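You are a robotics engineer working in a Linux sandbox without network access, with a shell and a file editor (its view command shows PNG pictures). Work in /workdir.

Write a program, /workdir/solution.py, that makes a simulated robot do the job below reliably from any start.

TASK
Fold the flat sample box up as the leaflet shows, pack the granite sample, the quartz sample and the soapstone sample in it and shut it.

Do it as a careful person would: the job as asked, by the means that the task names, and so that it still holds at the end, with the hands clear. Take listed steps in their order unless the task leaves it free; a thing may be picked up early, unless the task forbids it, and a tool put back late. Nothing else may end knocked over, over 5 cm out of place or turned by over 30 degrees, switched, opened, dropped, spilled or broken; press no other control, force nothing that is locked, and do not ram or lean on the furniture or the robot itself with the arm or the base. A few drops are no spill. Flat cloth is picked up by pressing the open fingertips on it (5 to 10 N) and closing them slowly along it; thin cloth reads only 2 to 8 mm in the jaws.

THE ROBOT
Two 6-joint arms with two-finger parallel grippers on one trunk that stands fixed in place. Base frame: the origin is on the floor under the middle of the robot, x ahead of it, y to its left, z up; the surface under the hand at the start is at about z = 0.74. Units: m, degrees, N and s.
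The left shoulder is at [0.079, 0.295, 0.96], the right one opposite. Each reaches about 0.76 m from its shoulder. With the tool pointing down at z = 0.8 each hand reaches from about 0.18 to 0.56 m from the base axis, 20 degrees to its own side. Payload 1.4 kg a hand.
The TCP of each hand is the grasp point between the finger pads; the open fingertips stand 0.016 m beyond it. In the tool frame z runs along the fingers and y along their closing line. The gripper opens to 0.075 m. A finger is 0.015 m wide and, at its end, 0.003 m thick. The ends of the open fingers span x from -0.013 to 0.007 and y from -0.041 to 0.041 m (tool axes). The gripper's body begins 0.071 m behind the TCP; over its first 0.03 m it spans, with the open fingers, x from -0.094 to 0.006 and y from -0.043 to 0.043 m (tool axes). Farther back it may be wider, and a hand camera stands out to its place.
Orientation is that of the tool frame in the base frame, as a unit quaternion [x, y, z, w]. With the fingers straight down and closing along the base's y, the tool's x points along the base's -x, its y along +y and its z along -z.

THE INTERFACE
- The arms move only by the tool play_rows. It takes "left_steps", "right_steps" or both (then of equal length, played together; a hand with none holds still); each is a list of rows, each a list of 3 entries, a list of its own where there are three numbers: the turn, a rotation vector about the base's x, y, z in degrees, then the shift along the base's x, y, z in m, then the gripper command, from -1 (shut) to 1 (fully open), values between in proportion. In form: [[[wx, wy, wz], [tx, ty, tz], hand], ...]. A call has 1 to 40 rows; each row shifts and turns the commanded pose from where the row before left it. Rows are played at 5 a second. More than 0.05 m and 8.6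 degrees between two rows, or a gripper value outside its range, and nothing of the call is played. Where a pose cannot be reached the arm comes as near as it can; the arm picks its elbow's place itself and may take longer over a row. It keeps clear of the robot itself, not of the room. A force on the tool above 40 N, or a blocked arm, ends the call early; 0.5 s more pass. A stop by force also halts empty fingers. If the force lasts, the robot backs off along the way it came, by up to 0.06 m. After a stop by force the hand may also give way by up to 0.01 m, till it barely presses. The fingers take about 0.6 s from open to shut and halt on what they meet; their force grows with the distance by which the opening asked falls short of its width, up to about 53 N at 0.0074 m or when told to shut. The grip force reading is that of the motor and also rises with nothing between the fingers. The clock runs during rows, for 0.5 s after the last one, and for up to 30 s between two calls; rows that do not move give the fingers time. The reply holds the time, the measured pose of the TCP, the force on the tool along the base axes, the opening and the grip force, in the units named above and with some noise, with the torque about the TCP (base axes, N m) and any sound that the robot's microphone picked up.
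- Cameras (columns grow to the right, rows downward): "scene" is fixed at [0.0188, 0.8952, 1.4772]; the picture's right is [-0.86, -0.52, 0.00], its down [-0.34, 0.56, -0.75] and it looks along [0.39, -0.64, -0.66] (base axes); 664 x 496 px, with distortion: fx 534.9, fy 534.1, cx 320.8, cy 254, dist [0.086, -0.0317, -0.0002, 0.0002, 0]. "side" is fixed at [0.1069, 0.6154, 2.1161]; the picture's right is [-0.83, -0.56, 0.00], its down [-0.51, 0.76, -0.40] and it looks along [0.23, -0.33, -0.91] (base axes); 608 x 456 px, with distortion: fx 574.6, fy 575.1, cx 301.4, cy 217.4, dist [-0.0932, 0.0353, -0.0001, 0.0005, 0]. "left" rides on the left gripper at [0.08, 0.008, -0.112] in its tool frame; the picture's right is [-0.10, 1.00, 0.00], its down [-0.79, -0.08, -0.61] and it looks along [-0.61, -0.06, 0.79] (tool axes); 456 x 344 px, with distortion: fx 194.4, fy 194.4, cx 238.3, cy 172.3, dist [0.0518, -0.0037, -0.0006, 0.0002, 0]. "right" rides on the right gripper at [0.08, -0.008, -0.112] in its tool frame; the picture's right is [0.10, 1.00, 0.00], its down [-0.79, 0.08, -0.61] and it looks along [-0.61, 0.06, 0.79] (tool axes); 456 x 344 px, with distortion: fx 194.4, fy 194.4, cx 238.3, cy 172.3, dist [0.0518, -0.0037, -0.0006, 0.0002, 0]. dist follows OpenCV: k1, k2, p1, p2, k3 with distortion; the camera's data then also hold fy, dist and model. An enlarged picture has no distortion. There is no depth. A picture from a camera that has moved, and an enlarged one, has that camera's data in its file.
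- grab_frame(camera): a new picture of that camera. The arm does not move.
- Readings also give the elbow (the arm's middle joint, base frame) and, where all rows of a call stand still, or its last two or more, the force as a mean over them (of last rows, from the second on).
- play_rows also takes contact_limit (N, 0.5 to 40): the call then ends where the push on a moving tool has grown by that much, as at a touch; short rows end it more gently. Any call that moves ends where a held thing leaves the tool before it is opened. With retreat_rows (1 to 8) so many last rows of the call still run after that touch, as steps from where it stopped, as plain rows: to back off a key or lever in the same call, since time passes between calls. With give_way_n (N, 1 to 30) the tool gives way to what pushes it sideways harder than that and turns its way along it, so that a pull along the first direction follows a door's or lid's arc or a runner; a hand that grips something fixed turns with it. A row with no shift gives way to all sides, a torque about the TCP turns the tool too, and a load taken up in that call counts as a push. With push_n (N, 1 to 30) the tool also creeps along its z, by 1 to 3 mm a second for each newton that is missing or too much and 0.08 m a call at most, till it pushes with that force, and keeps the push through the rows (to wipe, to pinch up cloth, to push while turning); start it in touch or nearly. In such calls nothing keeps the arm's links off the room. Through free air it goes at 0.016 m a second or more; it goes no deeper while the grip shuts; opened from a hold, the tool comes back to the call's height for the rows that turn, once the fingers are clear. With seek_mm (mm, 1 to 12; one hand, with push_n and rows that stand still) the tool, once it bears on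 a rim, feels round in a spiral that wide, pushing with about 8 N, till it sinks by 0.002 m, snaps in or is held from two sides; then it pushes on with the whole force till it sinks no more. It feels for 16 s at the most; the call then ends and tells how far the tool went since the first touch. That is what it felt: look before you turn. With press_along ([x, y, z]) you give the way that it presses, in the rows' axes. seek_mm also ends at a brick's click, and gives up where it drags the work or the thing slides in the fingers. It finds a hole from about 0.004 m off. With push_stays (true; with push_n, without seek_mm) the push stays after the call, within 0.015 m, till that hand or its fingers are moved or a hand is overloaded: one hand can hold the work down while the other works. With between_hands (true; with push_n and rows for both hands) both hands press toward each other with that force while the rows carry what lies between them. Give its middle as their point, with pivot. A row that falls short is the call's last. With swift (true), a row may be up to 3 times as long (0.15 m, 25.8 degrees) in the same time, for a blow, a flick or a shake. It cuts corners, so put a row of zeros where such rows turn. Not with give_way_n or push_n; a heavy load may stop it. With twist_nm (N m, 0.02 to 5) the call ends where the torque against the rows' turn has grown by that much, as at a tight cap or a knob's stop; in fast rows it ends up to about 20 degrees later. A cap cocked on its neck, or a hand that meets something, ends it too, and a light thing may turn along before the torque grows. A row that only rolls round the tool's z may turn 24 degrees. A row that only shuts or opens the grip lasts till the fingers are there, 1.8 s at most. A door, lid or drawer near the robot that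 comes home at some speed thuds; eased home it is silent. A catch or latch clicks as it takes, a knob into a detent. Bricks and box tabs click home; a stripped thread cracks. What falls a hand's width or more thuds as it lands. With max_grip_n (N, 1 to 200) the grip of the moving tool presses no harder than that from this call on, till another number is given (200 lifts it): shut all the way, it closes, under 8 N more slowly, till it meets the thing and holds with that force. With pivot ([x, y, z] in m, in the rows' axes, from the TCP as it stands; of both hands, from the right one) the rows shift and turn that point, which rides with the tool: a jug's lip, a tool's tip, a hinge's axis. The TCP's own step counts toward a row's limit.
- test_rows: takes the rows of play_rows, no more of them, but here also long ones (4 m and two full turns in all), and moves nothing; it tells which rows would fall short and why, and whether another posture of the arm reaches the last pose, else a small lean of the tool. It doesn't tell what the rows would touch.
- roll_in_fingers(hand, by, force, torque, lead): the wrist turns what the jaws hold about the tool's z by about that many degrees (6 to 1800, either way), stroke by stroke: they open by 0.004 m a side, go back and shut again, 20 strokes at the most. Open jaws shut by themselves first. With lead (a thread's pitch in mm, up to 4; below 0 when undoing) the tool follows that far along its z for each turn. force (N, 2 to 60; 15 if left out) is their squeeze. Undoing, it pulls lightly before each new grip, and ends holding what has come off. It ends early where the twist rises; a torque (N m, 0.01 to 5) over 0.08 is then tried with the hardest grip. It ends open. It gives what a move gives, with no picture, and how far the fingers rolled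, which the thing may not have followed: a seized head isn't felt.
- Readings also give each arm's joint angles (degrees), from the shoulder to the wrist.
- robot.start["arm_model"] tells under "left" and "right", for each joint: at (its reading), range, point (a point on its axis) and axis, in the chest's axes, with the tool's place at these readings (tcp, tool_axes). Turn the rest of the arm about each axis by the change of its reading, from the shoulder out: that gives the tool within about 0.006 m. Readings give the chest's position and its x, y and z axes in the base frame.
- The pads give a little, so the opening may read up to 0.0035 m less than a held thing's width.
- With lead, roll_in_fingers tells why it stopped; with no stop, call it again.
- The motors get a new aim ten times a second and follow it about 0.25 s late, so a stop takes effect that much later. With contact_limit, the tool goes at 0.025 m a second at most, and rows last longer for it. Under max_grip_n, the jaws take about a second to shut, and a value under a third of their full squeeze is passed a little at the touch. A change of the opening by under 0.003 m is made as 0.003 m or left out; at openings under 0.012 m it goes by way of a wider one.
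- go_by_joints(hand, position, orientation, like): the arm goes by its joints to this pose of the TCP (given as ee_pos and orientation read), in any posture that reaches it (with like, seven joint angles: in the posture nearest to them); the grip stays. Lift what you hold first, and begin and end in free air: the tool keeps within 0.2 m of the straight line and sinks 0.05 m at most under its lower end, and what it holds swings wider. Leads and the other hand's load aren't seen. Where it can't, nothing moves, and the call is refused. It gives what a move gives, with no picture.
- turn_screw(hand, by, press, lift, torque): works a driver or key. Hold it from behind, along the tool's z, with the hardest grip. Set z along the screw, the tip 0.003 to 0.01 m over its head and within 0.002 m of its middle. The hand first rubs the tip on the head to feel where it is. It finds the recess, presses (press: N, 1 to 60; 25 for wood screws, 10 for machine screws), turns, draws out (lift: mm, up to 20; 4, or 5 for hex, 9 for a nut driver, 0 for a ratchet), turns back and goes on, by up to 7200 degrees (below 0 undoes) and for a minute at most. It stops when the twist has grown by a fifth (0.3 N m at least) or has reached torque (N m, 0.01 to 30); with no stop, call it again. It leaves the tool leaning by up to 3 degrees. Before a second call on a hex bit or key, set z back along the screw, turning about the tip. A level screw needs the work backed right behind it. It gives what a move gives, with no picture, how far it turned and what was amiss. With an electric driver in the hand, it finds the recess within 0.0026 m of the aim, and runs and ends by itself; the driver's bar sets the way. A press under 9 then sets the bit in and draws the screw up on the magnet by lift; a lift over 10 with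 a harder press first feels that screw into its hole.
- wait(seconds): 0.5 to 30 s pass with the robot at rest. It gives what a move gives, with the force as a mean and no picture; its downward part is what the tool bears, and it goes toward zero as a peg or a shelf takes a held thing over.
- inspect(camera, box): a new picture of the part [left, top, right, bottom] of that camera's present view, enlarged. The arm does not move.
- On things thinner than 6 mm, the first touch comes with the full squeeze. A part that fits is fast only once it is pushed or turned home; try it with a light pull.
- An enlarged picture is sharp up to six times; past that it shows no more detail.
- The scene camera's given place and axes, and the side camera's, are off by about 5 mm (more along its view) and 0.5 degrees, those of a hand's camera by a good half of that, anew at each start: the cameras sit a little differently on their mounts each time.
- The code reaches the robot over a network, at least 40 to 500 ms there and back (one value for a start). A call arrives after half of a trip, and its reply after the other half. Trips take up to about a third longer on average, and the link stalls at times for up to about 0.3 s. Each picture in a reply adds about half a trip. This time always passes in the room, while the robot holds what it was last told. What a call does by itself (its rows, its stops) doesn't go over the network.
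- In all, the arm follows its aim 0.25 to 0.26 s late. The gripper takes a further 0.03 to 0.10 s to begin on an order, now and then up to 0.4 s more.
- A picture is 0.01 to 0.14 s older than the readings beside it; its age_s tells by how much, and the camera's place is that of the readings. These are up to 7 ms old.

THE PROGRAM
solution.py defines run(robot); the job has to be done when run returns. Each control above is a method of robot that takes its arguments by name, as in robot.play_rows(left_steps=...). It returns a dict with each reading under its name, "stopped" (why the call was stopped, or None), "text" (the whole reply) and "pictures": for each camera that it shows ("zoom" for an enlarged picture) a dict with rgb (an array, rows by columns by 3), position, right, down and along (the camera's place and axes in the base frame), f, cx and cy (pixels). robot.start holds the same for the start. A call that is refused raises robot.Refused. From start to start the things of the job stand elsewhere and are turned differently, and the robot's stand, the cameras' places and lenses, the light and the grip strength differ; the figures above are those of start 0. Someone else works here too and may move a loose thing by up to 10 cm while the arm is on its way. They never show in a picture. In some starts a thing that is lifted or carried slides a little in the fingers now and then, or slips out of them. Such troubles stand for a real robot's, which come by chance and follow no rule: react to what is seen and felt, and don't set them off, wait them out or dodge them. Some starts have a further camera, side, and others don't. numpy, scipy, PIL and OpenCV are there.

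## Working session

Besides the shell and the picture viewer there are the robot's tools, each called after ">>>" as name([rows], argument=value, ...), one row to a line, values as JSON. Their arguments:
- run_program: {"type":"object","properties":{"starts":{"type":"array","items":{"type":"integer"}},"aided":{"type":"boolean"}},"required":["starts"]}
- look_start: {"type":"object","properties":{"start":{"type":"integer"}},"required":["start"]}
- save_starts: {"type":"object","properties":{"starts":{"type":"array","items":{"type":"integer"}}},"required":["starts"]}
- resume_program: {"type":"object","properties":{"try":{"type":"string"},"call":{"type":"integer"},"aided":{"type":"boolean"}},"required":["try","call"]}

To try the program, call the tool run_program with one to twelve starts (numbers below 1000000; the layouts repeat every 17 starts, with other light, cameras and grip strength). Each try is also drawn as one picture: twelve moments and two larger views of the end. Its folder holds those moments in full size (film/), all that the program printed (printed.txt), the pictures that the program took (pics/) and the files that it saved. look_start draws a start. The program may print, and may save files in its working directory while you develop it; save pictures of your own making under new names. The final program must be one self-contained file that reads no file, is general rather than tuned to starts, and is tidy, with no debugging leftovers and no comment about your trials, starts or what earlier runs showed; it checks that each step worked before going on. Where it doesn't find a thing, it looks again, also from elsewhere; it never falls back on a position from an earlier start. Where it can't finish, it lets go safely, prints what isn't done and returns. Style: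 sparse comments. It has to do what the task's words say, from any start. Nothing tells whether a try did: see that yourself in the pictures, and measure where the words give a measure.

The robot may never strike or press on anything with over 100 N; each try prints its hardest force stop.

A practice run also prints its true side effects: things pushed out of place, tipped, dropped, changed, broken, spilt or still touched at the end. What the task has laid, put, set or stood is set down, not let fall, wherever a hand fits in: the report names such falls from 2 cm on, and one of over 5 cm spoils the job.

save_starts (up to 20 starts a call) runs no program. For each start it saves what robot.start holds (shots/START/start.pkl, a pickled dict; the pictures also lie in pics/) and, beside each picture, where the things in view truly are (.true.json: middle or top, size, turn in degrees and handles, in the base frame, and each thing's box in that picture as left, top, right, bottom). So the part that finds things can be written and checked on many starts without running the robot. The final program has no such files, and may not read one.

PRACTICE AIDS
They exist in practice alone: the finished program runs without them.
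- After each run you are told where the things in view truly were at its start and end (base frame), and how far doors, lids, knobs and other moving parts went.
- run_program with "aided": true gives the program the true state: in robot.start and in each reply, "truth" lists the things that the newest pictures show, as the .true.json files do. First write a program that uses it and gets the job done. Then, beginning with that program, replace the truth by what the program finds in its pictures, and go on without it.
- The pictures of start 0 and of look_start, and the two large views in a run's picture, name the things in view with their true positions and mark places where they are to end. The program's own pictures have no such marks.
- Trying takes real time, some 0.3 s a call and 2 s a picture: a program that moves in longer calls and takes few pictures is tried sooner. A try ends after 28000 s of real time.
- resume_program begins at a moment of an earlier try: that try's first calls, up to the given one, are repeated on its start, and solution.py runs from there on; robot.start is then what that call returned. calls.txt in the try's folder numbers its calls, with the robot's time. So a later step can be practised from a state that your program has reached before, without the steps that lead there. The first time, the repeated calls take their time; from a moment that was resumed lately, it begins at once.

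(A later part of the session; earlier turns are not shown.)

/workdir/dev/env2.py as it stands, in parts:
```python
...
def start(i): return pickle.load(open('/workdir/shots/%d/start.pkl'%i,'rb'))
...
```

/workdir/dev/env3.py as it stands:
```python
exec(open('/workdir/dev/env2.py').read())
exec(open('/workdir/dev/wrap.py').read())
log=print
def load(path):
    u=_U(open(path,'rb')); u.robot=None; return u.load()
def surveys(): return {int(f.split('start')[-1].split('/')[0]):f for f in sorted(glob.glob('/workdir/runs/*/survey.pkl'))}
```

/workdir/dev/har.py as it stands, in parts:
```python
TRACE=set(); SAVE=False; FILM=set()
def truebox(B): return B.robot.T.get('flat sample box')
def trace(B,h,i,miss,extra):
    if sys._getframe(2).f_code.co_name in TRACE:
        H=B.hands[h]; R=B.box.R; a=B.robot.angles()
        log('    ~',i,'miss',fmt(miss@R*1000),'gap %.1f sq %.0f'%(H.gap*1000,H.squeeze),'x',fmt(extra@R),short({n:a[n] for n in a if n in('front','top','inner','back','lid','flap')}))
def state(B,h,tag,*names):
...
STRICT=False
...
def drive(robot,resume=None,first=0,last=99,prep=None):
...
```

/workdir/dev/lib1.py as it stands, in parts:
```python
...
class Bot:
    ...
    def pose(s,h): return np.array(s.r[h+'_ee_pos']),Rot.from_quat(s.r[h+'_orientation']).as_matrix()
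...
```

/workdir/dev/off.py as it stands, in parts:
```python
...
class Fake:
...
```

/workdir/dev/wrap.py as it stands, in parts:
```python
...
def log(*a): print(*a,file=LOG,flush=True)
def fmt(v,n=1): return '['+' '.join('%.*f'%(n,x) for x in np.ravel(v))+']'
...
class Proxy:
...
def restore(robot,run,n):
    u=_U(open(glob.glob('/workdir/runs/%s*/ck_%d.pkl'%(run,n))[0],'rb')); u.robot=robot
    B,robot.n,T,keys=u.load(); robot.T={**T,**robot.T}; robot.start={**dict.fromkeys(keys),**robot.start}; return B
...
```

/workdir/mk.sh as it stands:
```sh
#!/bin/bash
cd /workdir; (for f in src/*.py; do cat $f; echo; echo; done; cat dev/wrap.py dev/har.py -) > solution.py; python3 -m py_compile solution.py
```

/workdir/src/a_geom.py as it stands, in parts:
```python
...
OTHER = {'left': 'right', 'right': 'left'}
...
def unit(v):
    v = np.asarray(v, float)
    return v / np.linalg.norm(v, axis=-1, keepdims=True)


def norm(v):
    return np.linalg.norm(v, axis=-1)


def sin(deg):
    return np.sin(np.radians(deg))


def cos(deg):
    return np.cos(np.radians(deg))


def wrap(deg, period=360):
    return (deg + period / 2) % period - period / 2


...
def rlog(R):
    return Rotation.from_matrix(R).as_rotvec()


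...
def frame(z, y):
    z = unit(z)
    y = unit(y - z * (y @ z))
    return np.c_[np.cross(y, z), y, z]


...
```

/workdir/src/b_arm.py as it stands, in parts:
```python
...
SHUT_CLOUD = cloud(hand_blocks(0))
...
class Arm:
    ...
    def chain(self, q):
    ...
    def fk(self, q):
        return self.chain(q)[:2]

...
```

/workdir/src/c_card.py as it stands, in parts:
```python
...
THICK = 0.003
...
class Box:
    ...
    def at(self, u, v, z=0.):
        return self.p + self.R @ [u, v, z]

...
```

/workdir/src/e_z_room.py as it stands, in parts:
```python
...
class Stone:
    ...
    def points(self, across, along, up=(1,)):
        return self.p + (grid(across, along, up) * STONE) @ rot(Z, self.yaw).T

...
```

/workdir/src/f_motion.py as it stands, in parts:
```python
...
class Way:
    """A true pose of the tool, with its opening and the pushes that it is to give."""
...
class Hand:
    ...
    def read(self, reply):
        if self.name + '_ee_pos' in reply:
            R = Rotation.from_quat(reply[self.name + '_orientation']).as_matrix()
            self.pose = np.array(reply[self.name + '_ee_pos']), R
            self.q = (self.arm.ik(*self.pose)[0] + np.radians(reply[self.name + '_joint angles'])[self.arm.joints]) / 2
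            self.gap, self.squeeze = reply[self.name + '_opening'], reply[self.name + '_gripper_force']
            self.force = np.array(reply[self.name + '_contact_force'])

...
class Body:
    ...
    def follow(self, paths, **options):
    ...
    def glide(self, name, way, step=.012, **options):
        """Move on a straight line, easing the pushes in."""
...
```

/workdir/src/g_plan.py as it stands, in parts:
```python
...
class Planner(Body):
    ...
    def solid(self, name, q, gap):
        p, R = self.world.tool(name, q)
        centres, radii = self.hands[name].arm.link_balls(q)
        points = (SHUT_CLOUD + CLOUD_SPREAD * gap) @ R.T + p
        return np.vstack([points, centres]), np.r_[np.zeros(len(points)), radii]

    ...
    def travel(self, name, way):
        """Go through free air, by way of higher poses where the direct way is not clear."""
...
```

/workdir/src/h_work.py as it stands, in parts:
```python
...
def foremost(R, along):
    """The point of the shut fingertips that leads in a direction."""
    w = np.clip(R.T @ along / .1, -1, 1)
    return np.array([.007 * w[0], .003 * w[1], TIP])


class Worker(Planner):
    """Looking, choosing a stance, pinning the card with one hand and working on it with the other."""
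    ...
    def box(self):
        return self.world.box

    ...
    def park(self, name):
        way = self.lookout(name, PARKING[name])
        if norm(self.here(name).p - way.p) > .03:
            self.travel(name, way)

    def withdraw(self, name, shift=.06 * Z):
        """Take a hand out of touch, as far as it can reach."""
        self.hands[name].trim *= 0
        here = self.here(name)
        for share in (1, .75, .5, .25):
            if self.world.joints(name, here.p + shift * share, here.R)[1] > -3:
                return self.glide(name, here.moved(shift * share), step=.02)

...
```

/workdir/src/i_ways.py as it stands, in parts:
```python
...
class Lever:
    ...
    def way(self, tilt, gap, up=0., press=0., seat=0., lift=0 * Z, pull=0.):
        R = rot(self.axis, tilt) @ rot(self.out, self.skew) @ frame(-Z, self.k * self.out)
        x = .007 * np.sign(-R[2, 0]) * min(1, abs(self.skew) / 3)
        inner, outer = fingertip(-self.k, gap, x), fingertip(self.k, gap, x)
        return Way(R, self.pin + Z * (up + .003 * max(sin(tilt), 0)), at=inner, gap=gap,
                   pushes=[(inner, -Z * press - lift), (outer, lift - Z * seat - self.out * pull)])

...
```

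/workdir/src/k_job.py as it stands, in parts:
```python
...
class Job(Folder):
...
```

```bash
cd /workdir && tail -8 runs/063_start0/calls.txt | cut -c1-400; ls runs/063_start0/film
```

```text
249 445.0 s play_rows
250 446.1 s play_rows
251 447.2 s play_rows
252 448.4 s play_rows
253 449.5 s play_rows
254 450.6 s play_rows
255 451.7 s play_rows
256 453.3 s play_rows
00_23s.png
01_46s.png
02_69s.png
03_92s.png
04_113s.png
05_148s.png
06_174s.png
07_221s.png
08_260s.png
09_311s.png
10_388s.png
11_453s.png
```

View /workdir/runs/063_start0/film.png

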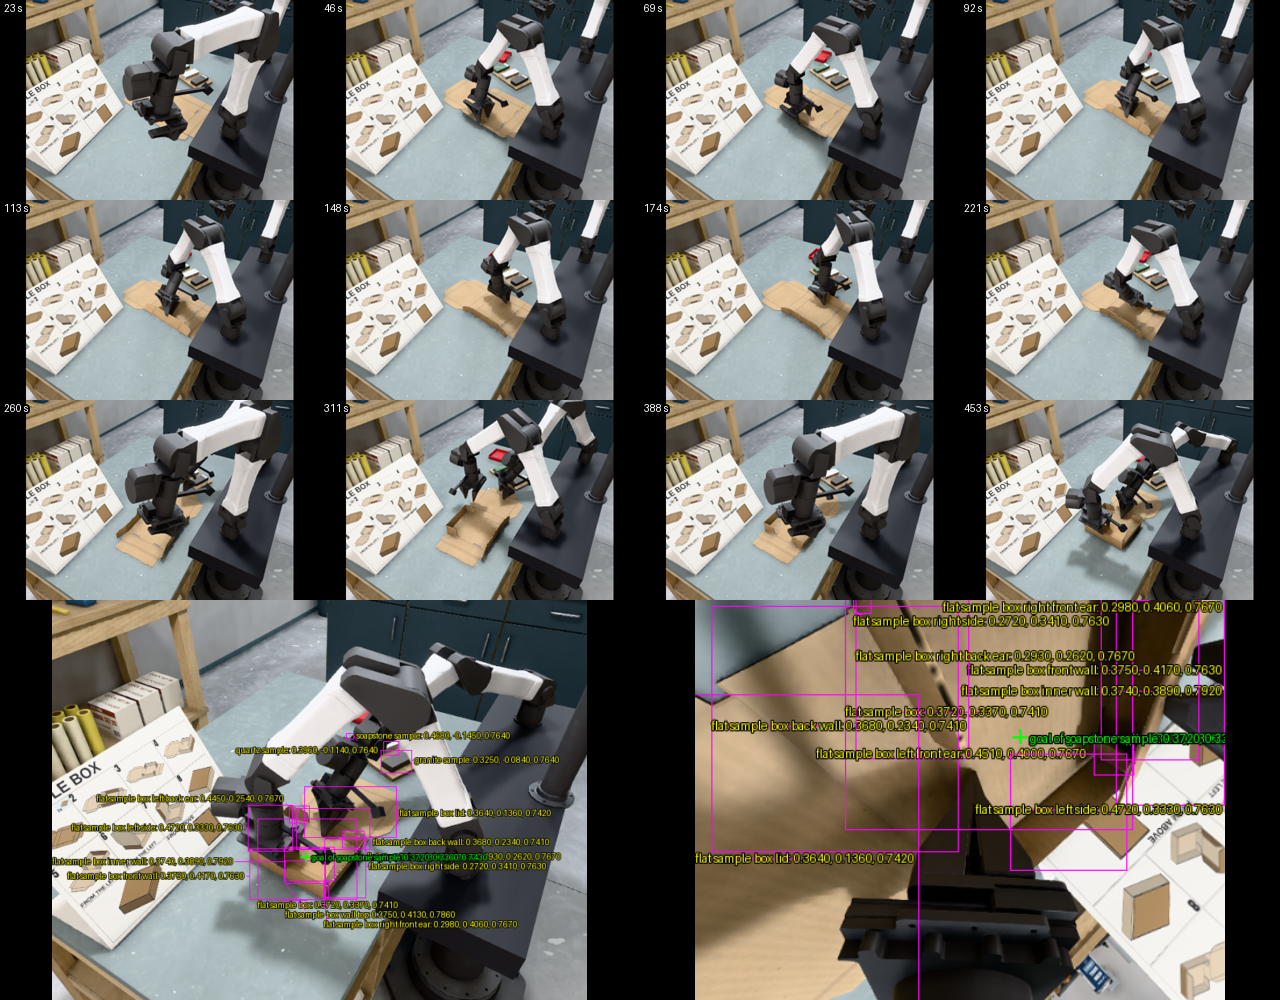

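```bash
cd /workdir && python3 - <<'EOF'
p='dev/wrap.py'; s=open(p).read()
s=s.replace("def trace(B,h,i,miss,extra):","""def lag(B,h):
    H=B.hands[h]; p,R=H.arm.fk(H.aim); return '%s lag %.0fmm %.0fdeg q%s'%(h[0],norm(p-H.pose[0])*1000,np.degrees(norm(rlog(R@H.pose[1].T))),fmt(np.degrees(H.aim-H.q),0))
def trace(B,h,i,miss,extra):""")
s=s.replace("if n in('front','top','inner','back','lid','flap')}))","if n in('front','top','inner','back','lid','flap','left front ear')}),lag(B,OTHER[h]) if B.hold else '')")
open(p,'w').write(s)
EOF
grep -n "blocked" -r dev/*.py runs/0[0-5]*/log.txt | cut -c1-220 | head -20; ./mk.sh <<'EOF'
SAVE=True; STRICT=True; TRACE={'roll_front'}
_pin=Worker.pin
def pin(B,h,way):
    _pin(B,h,way); log('pin',fmt((way.tip-B.box.p)@B.box.R*1000,0),'z',fmt(way.R[:,2]@B.box.R,2),'y',fmt(way.R[:,1]@B.box.R,2),'q',fmt(np.degrees(B.hands[h].q),0),lag(B,h),fmt(B.hands[h].force,0))
Worker.pin=pin
def run(robot): drive(robot,('063',207),3)
EOF
```

```text
runs/051_start5/log.txt:14:   #508 play_rows STOP stopped in row 18 (left hand): the arm was blocked; the commanded pose is now the measured one {'stops so far': 1, 'stopped in row 18 (left hand)': 'the arm was blocked; 
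runs/051_start5/log.txt:46:   #538 play_rows STOP stopped in row 8 (left hand): the arm was blocked (hand on something outside); the commanded pose is now the measured one {'stops so far': '5, the hardest at 46 N', 'stop
```

>>> resume_program(try="063_start0", call=207, aided=true)

```text
start 0: the program ran to its end; ended at 397 s after 4 calls; force stops 0; side effects: sample box is still touched; picture: runs/064_start0/film.png
truly, at the start (base frame, m): flat sample box middle [0.327, 0.181, 0.741], turned -100.0 degrees; granite sample middle [0.325, -0.084, 0.764], turned -21.0 degrees; flat sample box inside top [0.329, 0.181, 0.743], turned -100.0 degrees; quartz sample middle [0.396, -0.114, 0.764], turned -26.0 degrees; soapstone sample middle [0.468, -0.145, 0.764], turned -22.0 degrees; stone sample board middle [0.396, -0.114, 0.747], turned -23.0 degrees; flat sample box left side middle [0.348, 0.298, 0.741], turned to 0.0 degrees (shut 90.0, open 0.0); flat sample box back wall middle [0.429, 0.163, 0.741], turned to -0.0 degrees (shut 90.0, open 0.0); flat sample box front wall middle [0.225, 0.2, 0.741], turned to -0.0 degrees (shut 90.0, open 0.0); flat sample box left back ear middle [0.449, 0.28, 0.741], turned to 0.0 degrees (shut 90.0, open 0.0); flat sample box left front ear middle [0.244, 0.316, 0.741], turned to -0.0 degrees (shut 90.0, open 0.0); flat sample box wall top middle [0.201, 0.204, 0.741], turned to -0.0 degrees (shut 90.0, open 0.0); flat sample box right side middle [0.306, 0.065, 0.741], turned to 0.0 degrees (shut 90.0, open 0.0); flat sample box inner wall middle [0.177, 0.208, 0.741], turned to -0.0 degrees (shut 90.0, open 0.0); flat sample box right back ear middle [0.407, 0.047, 0.741], turned to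 0.0 degrees (shut 90.0, open 0.0); flat sample box right front ear middle [0.203, 0.084, 0.741], turned to -0.0 degrees (shut 90.0, open 0.0)
truly, at the end (base frame, m): flat sample box middle [0.371, 0.336, 0.741], turned 178.0 degrees; granite sample middle [0.325, -0.084, 0.764], turned -21.0 degrees; flat sample box inside top [0.371, 0.335, 0.743], turned 178.0 degrees; quartz sample middle [0.396, -0.114, 0.764], turned -26.0 degrees; soapstone sample middle [0.468, -0.145, 0.764], turned -22.0 degrees; flat sample box back wall middle [0.367, 0.233, 0.741], turned to 0.0 degrees (shut 90.0, open 0.0); flat sample box right back ear middle [0.292, 0.262, 0.766], turned to 90.0 degrees (shut 90.0, open 0.0); flat sample box left back ear middle [0.443, 0.254, 0.766], turned to 86.0 degrees (shut 90.0, open 0.0); flat sample box right side middle [0.271, 0.341, 0.763], turned to 80.9 degrees (shut 90.0, open 0.0); flat sample box lid middle [0.363, 0.135, 0.742], turned to -0.0 degrees (shut 90.0, open 0.0); flat sample box left side middle [0.471, 0.332, 0.763], turned to 81.9 degrees (shut 90.0, open 0.0); flat sample box right lid wing middle [0.254, 0.137, 0.742], turned to 0.0 degrees (shut 90.0, open 0.0); flat sample box right front ear middle [0.301, 0.416, 0.767], turned to 93.6 degrees (shut 90.0, open 0.0); flat sample box left lid wing middle [0.471, 0.128, 0.742], turned to 0.0 degrees (shut 90.0, open 0.0); flat sample box left front ear middle [0.447, 0.413, 0.767], turned to 87.5 degrees (shut 90.0, open 0.0); flat sample box front wall middle [0.376, 0.44, 0.742], turned to 0.2 degrees (shut 90.0, open 0.0)
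truly, parts that move: flat sample box left side turns from 90 (shut) to 0 (open) degrees: 0 at the start, 0 to 150 on the way, 81.9 at the end; flat sample box back wall turns from 90 (shut) to 0 (open) degrees: -0 at the start, -0.8 to 1.5 on the way, 0 at the end; flat sample box front wall turns from 90 (shut) to 0 (open) degrees: -0 at the start, -6.9 to 0.4 on the way, 0.2 at the end; flat sample box left back ear turns from 90 (shut) to 0 (open) degrees: 0 at the start, -41.6 to 152.9 on the way, 86 at the end; flat sample box left front ear turns from 90 (shut) to 0 (open) degrees: -0 at the start, -41.7 to 155.4 on the way, 87.5 at the end; flat sample box wall top turns from 90 (shut) to 0 (open) degrees: -0 at the start, -0 to 3 on the way, 0.9 at the end; flat sample box right side turns from 90 (shut) to 0 (open) degrees: 0 at the start, 0 to 148.9 on the way, 80.9 at the end; flat sample box inner wall turns from 90 (shut) to 0 (open) degrees: -0 at the start, -0 to 2.4 on the way, 1.1 at the end
CRASH
```

```bash
cd /workdir && ./lg "" 220
```

```text
#### 064_start0
front (10, -1) 0.88
Traceback (most recent call last):
  File "solution.py", line 2146, in drive
    B.attempt(*step); checkpoint(B,'%d %s (%.0fs)'%(i,what,time.time()-t0))
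    ~~~~~~~~~^^^^^^^
  File "solution.py", line 2040, in attempt
    return step()
  File "solution.py", line 1547, in fold_front
    self.pin('right', hold)
    ~~~~~~~~^^^^^^^^^^^^^^^
  File "solution.py", line 2155, in pin
    _pin(B,h,way); log('pin',fmt((way.tip-B.box.p)@B.box.R*1000,0),'z',fmt(way.R[:,2]@B.box.R,2),'y',fmt(way.R[:,1]@B.box.R,2),'q',fmt(np.degrees(B.hands[h].q),0),lag(B,h),fmt(B.hands[h].force,0))
                                                                                                                                                                   ^^^
NameError: name 'lag' is not defined. Did you mean: 'log'?

end inner=1 left=82 lfe=88 lbe=86 right=81 rfe=94 rbe=90
```

```bash
cd /workdir && python3 - <<'EOF'
p='dev/har.py'; s=open(p).read()
s=s.replace("def trace(B,h,i,miss,extra):","""def lag(B,h):
    H=B.hands[h]; p,R=H.arm.fk(H.aim); return '%s lag %.0fmm %.0fdeg q%s'%(h[0],norm(p-H.pose[0])*1000,np.degrees(norm(rlog(R@H.pose[1].T))),fmt(np.degrees(H.aim-H.q),0))
def trace(B,h,i,miss,extra):""")
s=s.replace("if n in('front','top','inner','back','lid','flap')}))","if n in('front','top','inner','back','lid','flap','left front ear')}),lag(B,OTHER[h]) if B.hold else '')")
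open(p,'w').write(s)
EOF
./mk.sh <<'EOF'
SAVE=True; STRICT=True; TRACE={'roll_front'}
_pin=Worker.pin
def pin(B,h,way):
    _pin(B,h,way); log('pin',fmt((way.tip-B.box.p)@B.box.R*1000,0),'z',fmt(way.R[:,2]@B.box.R,2),'y',fmt(way.R[:,1]@B.box.R,2),'q',fmt(np.degrees(B.hands[h].q),0),lag(B,h),fmt(B.hands[h].force,0))
Worker.pin=pin
def run(robot): drive(robot,('063',207),3)
EOF
grep -c "def lag" solution.py
```

```text
1
```

>>> resume_program(try="063_start0", call=207, aided=true)

```text
start 0: the program ran to its end; ended at 450 s after 45 calls; force stops 0; side effects: sample box is still touched; sample box inner is still touched; picture: runs/065_start0/film.png
truly, at the start (base frame, m): flat sample box middle [0.327, 0.181, 0.741], turned -100.0 degrees; granite sample middle [0.325, -0.084, 0.764], turned -21.0 degrees; flat sample box inside top [0.329, 0.181, 0.743], turned -100.0 degrees; quartz sample middle [0.396, -0.114, 0.764], turned -26.0 degrees; soapstone sample middle [0.468, -0.145, 0.764], turned -22.0 degrees; stone sample board middle [0.396, -0.114, 0.747], turned -23.0 degrees; flat sample box left side middle [0.348, 0.298, 0.741], turned to 0.0 degrees (shut 90.0, open 0.0); flat sample box back wall middle [0.429, 0.163, 0.741], turned to -0.0 degrees (shut 90.0, open 0.0); flat sample box front wall middle [0.225, 0.2, 0.741], turned to -0.0 degrees (shut 90.0, open 0.0); flat sample box left back ear middle [0.449, 0.28, 0.741], turned to 0.0 degrees (shut 90.0, open 0.0); flat sample box left front ear middle [0.244, 0.316, 0.741], turned to -0.0 degrees (shut 90.0, open 0.0); flat sample box wall top middle [0.201, 0.204, 0.741], turned to -0.0 degrees (shut 90.0, open 0.0); flat sample box right side middle [0.306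, 0.065, 0.741], turned to 0.0 degrees (shut 90.0, open 0.0); flat sample box inner wall middle [0.177, 0.208, 0.741], turned to -0.0 degrees (shut 90.0, open 0.0); flat sample box right back ear middle [0.407, 0.047, 0.741], turned to 0.0 degrees (shut 90.0, open 0.0); flat sample box right front ear middle [0.203, 0.084, 0.741], turned to -0.0 degrees (shut 90.0, open 0.0)
truly, at the end (base frame, m): flat sample box middle [0.371, 0.336, 0.741], turned 178.0 degrees; granite sample middle [0.325, -0.084, 0.764], turned -21.0 degrees; flat sample box inside top [0.371, 0.335, 0.743], turned 178.0 degrees; quartz sample middle [0.396, -0.114, 0.764], turned -26.0 degrees; soapstone sample middle [0.468, -0.145, 0.764], turned -22.0 degrees; flat sample box wall top middle [0.374, 0.413, 0.786], turned to 64.6 degrees (shut 90.0, open 0.0); flat sample box inner wall middle [0.373, 0.389, 0.79], turned to 13.4 degrees (shut 90.0, open 0.0); flat sample box back wall middle [0.367, 0.233, 0.742], turned to 0.0 degrees (shut 90.0, open 0.0); flat sample box front wall middle [0.375, 0.417, 0.763], turned to 92.8 degrees (shut 90.0, open 0.0); flat sample box right back ear middle [0.293, 0.261, 0.766], turned to 90.0 degrees (shut 90.0, open 0.0); flat sample box right front ear middle [0.299, 0.407, 0.766], turned to 113.1 degrees (shut 90.0, open 0.0); flat sample box left back ear middle [0.444, 0.254, 0.766], turned to 86.0 degrees (shut 90.0, open 0.0); flat sample box left front ear middle [0.449, 0.401, 0.766], turned to 113.1 degrees (shut 90.0, open 0.0); flat sample box right side middle [0.272, 0.34, 0.763], turned to 81.9 degrees (shut 90.0, open 0.0); flat sample box lid middle [0.364, 0.135, 0.742], turned to -0.0 degrees (shut 90.0, open 0.0); flat sample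 box left side middle [0.471, 0.332, 0.763], turned to 81.9 degrees (shut 90.0, open 0.0)
truly, parts that move: flat sample box left side turns from 90 (shut) to 0 (open) degrees: 0 at the start, 0 to 81.9 on the way, 81.9 at the end; flat sample box back wall turns from 90 (shut) to 0 (open) degrees: -0 at the start, -0.1 to -0 on the way, 0 at the end; flat sample box front wall turns from 90 (shut) to 0 (open) degrees: -0 at the start, -0 to 95.4 on the way, 92.8 at the end; flat sample box left back ear turns from 90 (shut) to 0 (open) degrees: 0 at the start, 0 to 86 on the way, 86 at the end; flat sample box left front ear turns from 90 (shut) to 0 (open) degrees: -0 at the start, -0 to 124.6 on the way, 113.1 at the end; flat sample box wall top turns from 90 (shut) to 0 (open) degrees: -0 at the start, -0 to 64.6 on the way, 64.6 at the end; flat sample box right side turns from 90 (shut) to 0 (open) degrees: 0 at the start, 0 to 81.9 on the way, 81.9 at the end; flat sample box inner wall turns from 90 (shut) to 0 (open) degrees: -0 at the start, -0 to 13.4 on the way, 13.4 at the end
STRICT
```

```bash
cd /workdir && ./lg "" 220
```

```text
#### 065_start0
front (10, -1) 0.88
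pin [-2 61 5] z [-0.26 -0.51 -0.82] y [-0.38 -0.73 0.57] q [59 70 57 19 90 87] r lag 233mm 36deg q[-0 12 4 19 6 -4] [-3 -3 26]
  lifted #224 tip [0 -107 80] gap 55.1 sq 2 F [-2 -7 0] 45 10 9
  look #227 lesc 0.61 [-3 -4 -0] 19/18 -2/1 -2/1 sc 81 81 [20 0 0] 
    ~ 0 miss [2.7 4.3 0.8] gap 0.0 sq 41 x [0.0 0.0 0.0] front=25 top=1 lfe=88 r lag 227mm 35deg q[-0 12 5 17 6 -3]
    ~ 2 miss [2.2 2.0 -1.7] gap 0.0 sq 41 x [0.2 0.3 0.0] front=34 top=4 inner=3 lfe=88 r lag 222mm 34deg q[-0 11 5 16 6 -3]
    ~ 4 miss [2.7 -0.5 -3.0] gap 0.0 sq 41 x [0.3 0.5 -0.4] front=41 top=6 inner=5 lfe=88 r lag 220mm 33deg q[-0 11 5 16 6 -3]
    ~ 6 miss [2.4 0.1 -1.6] gap 0.0 sq 40 x [0.5 0.6 -0.9] front=47 top=7 inner=6 lfe=88 r lag 216mm 32deg q[-0 11 5 15 6 -3]
    ~ 8 miss [1.9 -2.3 -1.9] gap 0.0 sq 40 x [0.7 0.6 -1.1] front=57 top=7 inner=6 lfe=88 r lag 216mm 32deg q[0 11 5 15 6 -3]
    ~ 10 miss [-1.8 -4.0 0.6] gap 0.0 sq 41 x [0.8 0.4 -1.4] front=66 top=7 inner=6 lfe=88 r lag 216mm 32deg q[-0 11 5 15 6 -3]
    ~ 12 miss [-2.3 -4.8 1.9] gap 0.0 sq 41 x [0.8 0.1 -1.2] front=75 top=7 inner=6 lfe=88 r lag 217mm 32deg q[-0 11 5 16 6 -3]
    ~ 14 miss [-4.1 -3.3 1.6] gap 0.0 sq 40 x [0.8 -0.3 -0.7] front=83 top=7 inner=6 lfe=88 r lag 218mm 33deg q[-0 11 5 16 6 -3]
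    ~ 16 miss [-4.4 -3.4 2.0] gap 0.0 sq 40 x [0.7 -0.5 -0.4] front=91 top=7 inner=6 lfe=91 r lag 216mm 33deg q[-0 11 5 16 6 -3]
    ~ 18 miss [-4.1 -2.3 1.5] gap 0.0 sq 41 x [0.5 -0.8 0.0] front=92 top=10 inner=8 lfe=106 r lag 213mm 31deg q[0 11 5 15 5 -3]
    ~ 20 miss [-4.3 -0.3 0.6] gap 7.0 sq 0 x [0.3 -0.9 0.2] front=93 top=14 inner=11 lfe=117 r lag 213mm 32deg q[0 11 5 15 5 -3]
    ~ 22 miss [-3.7 -3.6 1.0] gap 16.4 sq 0 x [0.0 -0.8 0.2] front=94 top=21 inner=13 lfe=124 r lag 214mm 32deg q[0 11 5 16 5 -3]
    ~ 24 miss [-3.0 -4.0 1.2] gap 26.0 sq 0 x [-0.1 -1.1 0.3] front=95 top=30 inner=13 lfe=125 r lag 221mm 33deg q[0 11 5 16 5 -3]
    ~ 26 miss [-3.5 -3.1 -0.4] gap 33.0 sq 0 x [-0.2 -1.4 0.5] front=95 top=37 inner=13 lfe=123 r lag 224mm 34deg q[0 11 5 17 6 -3]
    ~ 28 miss [-3.4 -2.9 0.3] gap 40.3 sq 1 x [-0.4 -1.6 0.2] front=94 top=48 inner=13 lfe=113 r lag 229mm 36deg q[-0 12 5 18 6 -3]
    ~ 30 miss [-3.8 -1.9 -0.7] gap 43.4 sq 1 x [-0.6 -1.8 0.1] front=94 top=56 inner=13 lfe=111 r lag 232mm 36deg q[-0 12 5 19 6 -3]
    ~ 32 miss [-4.3 -0.6 -3.0] gap 46.5 sq 2 x [-0.9 -1.9 -0.3] front=93 top=61 inner=13 lfe=113 r lag 235mm 37deg q[-0 12 5 19 6 -3]
   #252 play_rows STOP stopped in row 2 (right hand): the arm was blocked (hand on something outside) {}
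TROUBLE the left hand met too much resistance
   at #252 front=93 top=65 inner=13 left=82 lfe=113 lbe=86 right=82 rfe=113 rbe=90
end front=93 top=65 inner=13 left=82 lfe=113 lbe=86 right=82 rfe=113 rbe=90
```

```bash
cd /workdir && ./mk.sh <<'EOF'
def run(robot):
    global CUR
    robot=Proxy(robot); CUR=B=restore(robot,'063',207); box=B.box
    for h,lean,uv in (('right',35,(0,.2)),('right',60,(0,.2)),('right',15,(0,.26)),('left',50,(0,.2))):
        H=B.hands[h]; d=unit((box.at(*uv)-H.arm.points[0])*(X+Y)); z=d*sin(lean)-Z*cos(lean); R=frame(z,np.cross(Z,d)); at=foremost(R,-Z)
        w=lambda f,up=0: Way(R,box.at(*uv,THICK+up),at=at,gap=0,pushes=[(at,-Z*f)])
        B.park(OTHER[h]); B.travel(h,w(0,.05)); B.glide(h,w(0,.005))
        for f in np.arange(6,33,1.5):
            ok=B.follow({h:[w(f)]}); log(h,lean,'%.1f'%f,lag(B,h),fmt(H.force,0))
            if not ok: break
        B.follow({h:[w(0)]}); B.withdraw(h)
EOF
```

```text
(no output)
```

>>> resume_program(try="063_start0", call=207, aided=true)

```text
start 0: the program ran to its end; ended at 470 s after 63 calls; force stops 0; side effects: sample box lid is still touched; picture: runs/066_start0/film.png
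truly, at the start (base frame, m): flat sample box middle [0.327, 0.181, 0.741], turned -100.0 degrees; granite sample middle [0.325, -0.084, 0.764], turned -21.0 degrees; flat sample box inside top [0.329, 0.181, 0.743], turned -100.0 degrees; quartz sample middle [0.396, -0.114, 0.764], turned -26.0 degrees; soapstone sample middle [0.468, -0.145, 0.764], turned -22.0 degrees; stone sample board middle [0.396, -0.114, 0.747], turned -23.0 degrees; flat sample box left side middle [0.348, 0.298, 0.741], turned to 0.0 degrees (shut 90.0, open 0.0); flat sample box back wall middle [0.429, 0.163, 0.741], turned to -0.0 degrees (shut 90.0, open 0.0); flat sample box front wall middle [0.225, 0.2, 0.741], turned to -0.0 degrees (shut 90.0, open 0.0); flat sample box left back ear middle [0.449, 0.28, 0.741], turned to 0.0 degrees (shut 90.0, open 0.0); flat sample box left front ear middle [0.244, 0.316, 0.741], turned to -0.0 degrees (shut 90.0, open 0.0); flat sample box wall top middle [0.201, 0.204, 0.741], turned to -0.0 degrees (shut 90.0, open 0.0); flat sample box right side middle [0.306, 0.065, 0.741], turned to 0.0 degrees (shut 90.0, open 0.0); flat sample box inner wall middle [0.177, 0.208, 0.741], turned to -0.0 degrees (shut 90.0, open 0.0); flat sample box right back ear middle [0.407, 0.047, 0.741], turned to 0.0 degrees (shut 90.0, open 0.0); flat sample box right front ear middle [0.203, 0.084, 0.741], turned to -0.0 degrees (shut 90.0, open 0.0)
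truly, at the end (base frame, m): flat sample box middle [0.372, 0.338, 0.742], turned 178.0 degrees; granite sample middle [0.325, -0.084, 0.764], turned -21.0 degrees; flat sample box inside top [0.372, 0.336, 0.743], turned 178.0 degrees; quartz sample middle [0.396, -0.114, 0.764], turned -26.0 degrees; soapstone sample middle [0.468, -0.145, 0.764], turned -22.0 degrees; flat sample box lid middle [0.363, 0.137, 0.741], turned to 0.0 degrees (shut 90.0, open 0.0); flat sample box back wall middle [0.368, 0.235, 0.741], turned to -0.0 degrees (shut 90.0, open 0.0); flat sample box lid flap middle [0.359, 0.043, 0.742], turned to 0.1 degrees (shut 90.0, open 0.0); flat sample box right lid wing middle [0.255, 0.139, 0.742], turned to 0.1 degrees (shut 90.0, open 0.0); flat sample box left lid wing middle [0.472, 0.129, 0.742], turned to 0.1 degrees (shut 90.0, open 0.0); flat sample box right back ear middle [0.293, 0.263, 0.766], turned to 90.0 degrees (shut 90.0, open 0.0); flat sample box left back ear middle [0.444, 0.255, 0.766], turned to 86.0 degrees (shut 90.0, open 0.0); flat sample box right side middle [0.272, 0.342, 0.763], turned to 80.9 degrees (shut 90.0, open 0.0); flat sample box left side middle [0.472, 0.334, 0.763], turned to 81.9 degrees (shut 90.0, open 0.0); stone sample board middle [0.396, -0.114, 0.747], turned -23.0 degrees; flat sample box right front ear middle [0.302, 0.418, 0.767], turned to 93.5 degrees (shut 90.0, open 0.0)
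truly, parts that move: flat sample box left side turns from 90 (shut) to 0 (open) degrees: 0 at the start, 0 to 81.9 on the way, 81.9 at the end; flat sample box back wall turns from 90 (shut) to 0 (open) degrees: -0 at the start, -0.1 to -0 on the way, -0 at the end; flat sample box front wall turns from 90 (shut) to 0 (open) degrees: -0 at the start, -0 to 0.2 on the way, 0.2 at the end; flat sample box left back ear turns from 90 (shut) to 0 (open) degrees: 0 at the start, 0 to 86 on the way, 86 at the end; flat sample box left front ear turns from 90 (shut) to 0 (open) degrees: -0 at the start, -0 to 87.5 on the way, 87.5 at the end; flat sample box wall top turns from 90 (shut) to 0 (open) degrees: -0 at the start, -0 to 0.9 on the way, 0.9 at the end; flat sample box right side turns from 90 (shut) to 0 (open) degrees: 0 at the start, 0 to 80.9 on the way, 80.9 at the end; flat sample box inner wall turns from 90 (shut) to 0 (open) degrees: -0 at the start, -0 to 1.1 on the way, 1.1 at the end
```

```bash
cd /workdir && ./lg "" 220
```

```text
#### 066_start0
right 35 6.0 r lag 51mm 7deg q[-0 4 1 3 -0 -0] [-1 -1 8]
right 35 7.5 r lag 64mm 10deg q[-0 4 2 4 -0 -0] [-1 -1 11]
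right 35 9.0 r lag 76mm 12deg q[-0 5 2 5 -0 -0] [-1 -2 13]
right 35 10.5 r lag 88mm 14deg q[-0 5 2 6 0 -0] [-3 -4 13]
right 35 12.0 r lag 100mm 16deg q[-0 6 3 7 0 -0] [-2 -1 16]
right 35 13.5 r lag 110mm 17deg q[-0 6 3 8 0 -0] [-2 -2 16]
right 35 15.0 r lag 121mm 20deg q[-0 7 3 9 0 -0] [-2 0 19]
right 35 16.5 r lag 133mm 21deg q[-0 8 4 10 0 0] [-2 -2 21]
right 35 18.0 r lag 141mm 23deg q[-0 8 4 11 0 -0] [-1 -2 21]
right 35 19.5 r lag 151mm 25deg q[-0 9 4 12 0 0] [-2 -3 24]
right 35 21.0 r lag 160mm 26deg q[-0 9 5 12 0 0] [-2 -2 25]
right 35 22.5 r lag 169mm 28deg q[-0 9 5 13 0 0] [0 0 26]
right 35 24.0 r lag 179mm 30deg q[-0 10 5 14 0 0] [0 2 28]
right 35 25.5 r lag 190mm 32deg q[-0 11 6 15 0 0] [-2 -2 29]
right 35 27.0 r lag 200mm 34deg q[-0 11 6 16 0 0] [-2 -1 31]
right 35 28.5 r lag 210mm 36deg q[-0 12 6 17 1 0] [-2 -0 33]
right 35 30.0 r lag 220mm 38deg q[-0 12 7 18 0 0] [-1 0 35]
   #227 play_rows STOP stopped in row 1 (right hand): the arm was blocked (hand on something outside) {}
right 35 31.5 r lag 0mm 0deg q[0 0 0 0 0 0] [-2 -3 4]
   #231 play_rows STOP stopped in row 4 (right hand): the arm was blocked (hand on something outside) {}
   #232 play_rows STOP stopped in row 3 (right hand): the arm was blocked (hand on something outside) {}
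right 60 6.0 r lag 0mm 0deg q[0 0 0 0 0 0] [0 0 1]
   #233 play_rows STOP stopped in row 1 (right hand): the arm was blocked (hand on something outside) {}
right 15 6.0 r lag 33mm 4deg q[-0 3 1 0 0 0] [-2 -0 7]
right 15 7.5 r lag 40mm 5deg q[-0 3 1 0 0 0] [-2 -4 9]
right 15 9.0 r lag 47mm 6deg q[-0 4 2 1 0 0] [-1 1 11]
right 15 10.5 r lag 54mm 7deg q[-0 5 2 1 0 0] [-2 -1 14]
right 15 12.0 r lag 62mm 8deg q[-0 5 2 1 0 0] [0 2 15]
right 15 13.5 r lag 68mm 9deg q[-0 6 3 1 0 0] [-3 -1 17]
right 15 15.0 r lag 75mm 10deg q[-0 6 3 1 0 0] [1 2 19]
right 15 16.5 r lag 82mm 11deg q[-0 7 3 2 0 0] [2 2 21]
right 15 18.0 r lag 89mm 12deg q[-0 7 3 2 0 0] [1 1 22]
right 15 19.5 r lag 96mm 13deg q[-0 8 4 2 0 0] [0 0 24]
right 15 21.0 r lag 101mm 14deg q[-0 8 4 2 0 0] [-1 0 25]
right 15 22.5 r lag 108mm 15deg q[-0 9 4 2 0 0] [-2 -1 26]
right 15 24.0 r lag 113mm 16deg q[-0 9 4 2 0 0] [-1 0 28]
right 15 25.5 r lag 117mm 17deg q[-0 9 5 3 0 0] [0 0 29]
right 15 27.0 r lag 123mm 17deg q[-0 10 5 3 0 0] [-0 2 29]
right 15 28.5 r lag 130mm 19deg q[-0 10 5 3 0 0] [0 2 31]
right 15 30.0 r lag 136mm 20deg q[-0 11 5 3 0 0] [-1 -1 33]
right 15 31.5 r lag 143mm 21deg q[-0 11 6 3 0 0] [-1 -0 34]
left 50 6.0 l lag 48mm 10deg q[0 2 1 7 0 -0] [-2 -0 8]
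left 50 7.5 l lag 60mm 12deg q[-0 3 1 8 -0 -0] [1 0 9]
left 50 9.0 l lag 71mm 14deg q[-0 3 1 10 -0 -0] [-2 -0 12]
left 50 10.5 l lag 82mm 17deg q[-0 3 1 12 -0 -0] [1 -1 13]
left 50 12.0 l lag 92mm 19deg q[-0 3 2 14 0 -0] [0 0 13]
left 50 13.5 l lag 101mm 21deg q[-0 4 2 15 0 -0] [-1 0 13]
left 50 15.0 l lag 112mm 23deg q[-0 4 2 16 0 -0] [-0 0 17]
left 50 16.5 l lag 122mm 25deg q[-0 4 3 18 0 -0] [-0 0 19]
   #268 play_rows   {'left hand out of reach, approached as far as the arm can': "row 1 (row 1: the arm would meet the robot's body; short by 0.007 m and 1.0 degrees)"}
left 50 18.0 l lag 0mm 0deg q[0 0 0 0 0 0] [-0 -0 18]
   #269 play_rows   {'left hand out of reach, approached as far as the arm can': "row 1 (row 1: the arm would meet the robot's body; short by 0.008 m and 1.0 degrees)"}
   #270 play_rows   {'left hand out of reach, approached as far as the arm can': "row 1 (row 1: the arm would meet the robot's body; short by 0.013 m and 0.0 degrees)"}
```

```bash
cd /workdir && ./mk.sh <<'EOF'
def run(robot):
    def show(tag,r): log(tag,r['left_ee_pos'],{k:v for k,v in r.items() if 'reach' in k or 'stop' in k or 'short' in k},r['clock'])
    row=lambda x,z=0: [[0,0,0],[x,0,z],1]
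    show('down',robot.play_rows(left_steps=[row(0,-.02)]*3+[row(0)]*3))
    log(robot.test_rows(left_steps=[row(-.02)]*10+[row(.02)]*10)['text'][:600])
    show('in+out',robot.play_rows(left_steps=[row(-.02)]*10+[row(.02)]*10+[row(0)]*3))
    show('rest',robot.play_rows(left_steps=[row(0)]*3))
    show('out',robot.play_rows(left_steps=[row(.02)]*3+[row(0)]*3))
    show('in',robot.play_rows(left_steps=[row(-.02)]*12+[row(0)]*3))
    show('out',robot.play_rows(left_steps=[row(.02)]*5+[row(0)]*3))
    show('far',robot.play_rows(left_steps=[row(.04,.01)]*12+[row(0)]*3))
    show('back',robot.play_rows(left_steps=[row(-.02)]*5+[row(0)]*3))
    r=robot.play_rows(left_steps=[row(.04)]*6+[row(-.04)]*6+[row(0)]*3,right_steps=[row(0,.005)]*12+[row(0)]*3); show('far+back',r); log(r['right_ee_pos'],robot.start['right_ee_pos']); log(r['text'][:1500])
EOF
```

```text
(no output)
```

>>> run_program(starts=[0])

```text
start 0: the program ran to its end; ended at 22 s after 10 calls; force stops 0; side effects: none; picture: runs/067_start0/film.png
truly, at the start (base frame, m): flat sample box middle [0.327, 0.181, 0.741], turned -100.0 degrees; granite sample middle [0.325, -0.084, 0.764], turned -21.0 degrees; flat sample box inside top [0.329, 0.181, 0.743], turned -100.0 degrees; quartz sample middle [0.396, -0.114, 0.764], turned -26.0 degrees; soapstone sample middle [0.468, -0.145, 0.764], turned -22.0 degrees; stone sample board middle [0.396, -0.114, 0.747], turned -23.0 degrees; flat sample box left side middle [0.348, 0.298, 0.741], turned to 0.0 degrees (shut 90.0, open 0.0); flat sample box back wall middle [0.429, 0.163, 0.741], turned to -0.0 degrees (shut 90.0, open 0.0); flat sample box front wall middle [0.225, 0.2, 0.741], turned to -0.0 degrees (shut 90.0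, open 0.0); flat sample box left back ear middle [0.449, 0.28, 0.741], turned to 0.0 degrees (shut 90.0, open 0.0); flat sample box left front ear middle [0.244, 0.316, 0.741], turned to -0.0 degrees (shut 90.0, open 0.0); flat sample box wall top middle [0.201, 0.204, 0.741], turned to -0.0 degrees (shut 90.0, open 0.0); flat sample box right side middle [0.306, 0.065, 0.741], turned to 0.0 degrees (shut 90.0, open 0.0); flat sample box inner wall middle [0.177, 0.208, 0.741], turned to -0.0 degrees (shut 90.0, open 0.0); flat sample box right back ear middle [0.407, 0.047, 0.741], turned to 0.0 degrees (shut 90.0, open 0.0); flat sample box right front ear middle [0.203, 0.084, 0.741], turned to -0.0 degrees (shut 90.0, open 0.0)
truly, at the end (base frame, m): flat sample box middle [0.327, 0.181, 0.741], turned -100.0 degrees; granite sample middle [0.325, -0.084, 0.764], turned -21.0 degrees; flat sample box inside top [0.329, 0.181, 0.743], turned -100.0 degrees; quartz sample middle [0.396, -0.114, 0.764], turned -26.0 degrees; soapstone sample middle [0.468, -0.145, 0.764], turned -22.0 degrees; flat sample box left lid wing middle [0.547, 0.252, 0.741], turned to 0.0 degrees (shut 90.0, open 0.0); flat sample box lid middle [0.525, 0.146, 0.741], turned to 0.0 degrees (shut 90.0, open 0.0); flat sample box back wall middle [0.429, 0.163, 0.741], turned to -0.0 degrees (shut 90.0, open 0.0); flat sample box left back ear middle [0.449, 0.28, 0.741], turned to 0.0 degrees (shut 90.0, open 0.0); stone sample board middle [0.396, -0.114, 0.747], turned -23.0 degrees; flat sample box lid flap middle [0.617, 0.13, 0.741], turned to 0.0 degrees (shut 90.0, open 0.0); flat sample box left side middle [0.348, 0.298, 0.741], turned to 0.0 degrees (shut 90.0, open 0.0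); flat sample box right lid wing middle [0.509, 0.039, 0.741], turned to 0.0 degrees (shut 90.0, open 0.0); flat sample box right back ear middle [0.407, 0.047, 0.741], turned to 0.0 degrees (shut 90.0, open 0.0); flat sample box right side middle [0.306, 0.065, 0.741], turned to 0.0 degrees (shut 90.0, open 0.0); flat sample box right front ear middle [0.203, 0.084, 0.741], turned to -0.0 degrees (shut 90.0, open 0.0)
truly, parts that move: flat sample box left side turns from 90 (shut) to 0 (open) degrees: 0 at the start, 0 to 0 on the way, 0 at the end; flat sample box back wall turns from 90 (shut) to 0 (open) degrees: -0 at the start, -0 to -0 on the way, -0 at the end; flat sample box front wall turns from 90 (shut) to 0 (open) degrees: -0 at the start, -0 to -0 on the way, -0 at the end; flat sample box left back ear turns from 90 (shut) to 0 (open) degrees: 0 at the start, 0 to 0 on the way, 0 at the end; flat sample box left front ear turns from 90 (shut) to 0 (open) degrees: -0 at the start, -0 to -0 on the way, -0 at the end; flat sample box wall top turns from 90 (shut) to 0 (open) degrees: -0 at the start, -0 to -0 on the way, -0 at the end; flat sample box right side turns from 90 (shut) to 0 (open) degrees: 0 at the start, 0 to 0 on the way, 0 at the end; flat sample box inner wall turns from 90 (shut) to 0 (open) degrees: -0 at the start, -0 to -0 on the way, -0 at the end
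```

```bash
cd /workdir && ./lg "" 620
```

```text
#### 067_start0
down [0.3356, 0.2137, 0.8971] {'stopped': None} 1.8
every row is in reach
in+out [0.3323, 0.2125, 0.8925] {'stopped': None} 7.3
rest [0.3324, 0.2125, 0.8926] {'stopped': None} 8.7
out [0.3926, 0.2129, 0.8942] {'stopped': None} 10.6
in [0.1566, 0.2121, 0.8934] {'stopped': None} 14.3
out [0.2487, 0.2143, 0.8913] {'stopped': None} 16.6
far [0.4932, 0.2103, 0.9445] {'stopped': None, 'left hand out of reach, approached as far as the arm can': 'row 6 (row 6: joint 4 at its end (1 is at the shoulder); short by 0.018 m and 0.0 degrees)'} 18.6
back [0.3764, 0.2167, 0.945] {'stopped': None} 20.9
far+back [0.4935, 0.2088, 0.9478] {'stopped': None, 'left hand out of reach, approached as far as the arm can': 'row 3 (row 3: joint 4 at its end (1 is at the shoulder); short by 0.018 m and 0.0 degrees)'} 22.2
[0.3195, -0.0967, 0.9656] [0.3202, -0.0963, 0.9531]
clock: 22.2
left_ee_pos: [0.4935, 0.2088, 0.9478]
left_orientation: [0.002, 0.999, -0.004, 0.049]
left_contact_force: [-9.9, 2.0, -4.9]
left_moment: [-0.11, -0.47, 0.01]
left_opening: 0.0749
left_gripper_force: 0.1
left_joint angles: [11.0, 48.0, 0.0, 43.3, 83.1, 90.5, 10.8]
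left_elbow: [0.2719, 0.259, 1.137]
left hand out of reach, approached as far as the arm can: row 3 (row 3: joint 4 at its end (1 is at the shoulder); short by 0.018 m and 0.0 degrees)
right_ee_pos: [0.3195, -0.0967, 0.9656]
right_orientation: [-0.004, 1.0, -0.003, 0.003]
right_contact_force: [-3.0, -1.3, -1.5]
right_moment: [-0.01, -0.03, 0.01]
right_opening: 0.0749
right_gripper_force: 0.1
right_joint angles: [34.1, 20.6, 0.0, 83.3, 76.0, 90.4, 33.7]
right_elbow: [0.154, -0.2369, 1.2069]
left joints allow a turn about the tool's z of: [130.0, -110.0]
right joints allow a turn about the tool's z of: [80.0, -160.0]
chest position: [-0.0001, -0.0, 0.9601]
chest axes: [[1.0, 0.0, 0.0001], [0.0, 1.0, 0.0], [-0.0001, 0.0, 1.0]]
```

```bash
cd /workdir && cat > /tmp/t.py <<'EOF'
exec(open('/workdir/dev/off.py').read())
B=Job(Fake(0)); A=B.hands['left'].arm; print(np.degrees(A.limits))
for roll in (0,10,30,50,70,90):
  for q4 in (70,83):
    q=np.radians([11,48,43,q4,90,roll]); P,r=B.solid('left',q,.075); n=len(SHUT_CLOUD)
    p,R,J,Ax=A.chain(q); a,b=J[2],J[3]; t=np.clip((P[:n]-a)@unit(b-a),0,norm(b-a)); d=norm(P[:n]-a-t[:,None]*unit(b-a)); print(roll,q4,'%.3f'%d.min(),fmt(SHUT_CLOUD[d.argmin()]*1000,0),'%.3f'%(cdist(P[:n],P[n+8:n+14])-.045).min())
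print(J, p)
EOF
OMP_NUM_THREADS=1 python3 /tmp/t.py; grep -rn "83\b" dev/*.py | grep -i "limit\|pitch" | head
```

```text
[[-148.  173.]
 [ -88.  118.]
 [   2.  175.]
 [ -88.   88.]
 [   2.  178.]
 [-118.  118.]]
0 70 0.047 [-34 -10 -195] 0.002
0 83 0.043 [-14 -10 -195] 0.000
10 70 0.047 [-34 10 -195] 0.002
10 83 0.042 [-14 10 -195] -0.001
30 70 0.047 [-34 10 -195] 0.002
30 83 0.042 [-14 30 -195] -0.003
50 70 0.047 [-34 10 -195] 0.002
50 83 0.040 [-14 30 -195] -0.005
70 70 0.047 [-34 10 -195] 0.002
70 83 0.041 [-34 30 -195] -0.002
90 70 0.047 [-54 10 -195] 0.002
90 83 0.043 [-54 30 -195] 0.000
[[0.06   0.3    0.9192]
 [0.0797 0.2962 0.9601]
 [0.2722 0.2587 1.1368]
 [0.5137 0.2118 1.1925]
 [0.5599 0.2028 1.123 ]
 [0.525  0.2096 1.0838]] [0.53   0.1638 0.9536]
```

```bash
cd /workdir && ls runs/067_start0/film; python3 - <<'EOF'
from PIL import Image
import glob
f=sorted(glob.glob('/workdir/runs/067_start0/film/*'))[-1]
Image.open(f).resize((1328,992),Image.BICUBIC).save('/tmp/a.png')
EOF
```

```text
00_0s.png
01_0s.png
02_7s.png
03_7s.png
04_7s.png
05_14s.png
06_14s.png
07_21s.png
08_21s.png
09_21s.png
10_22s.png
11_22s.png
```

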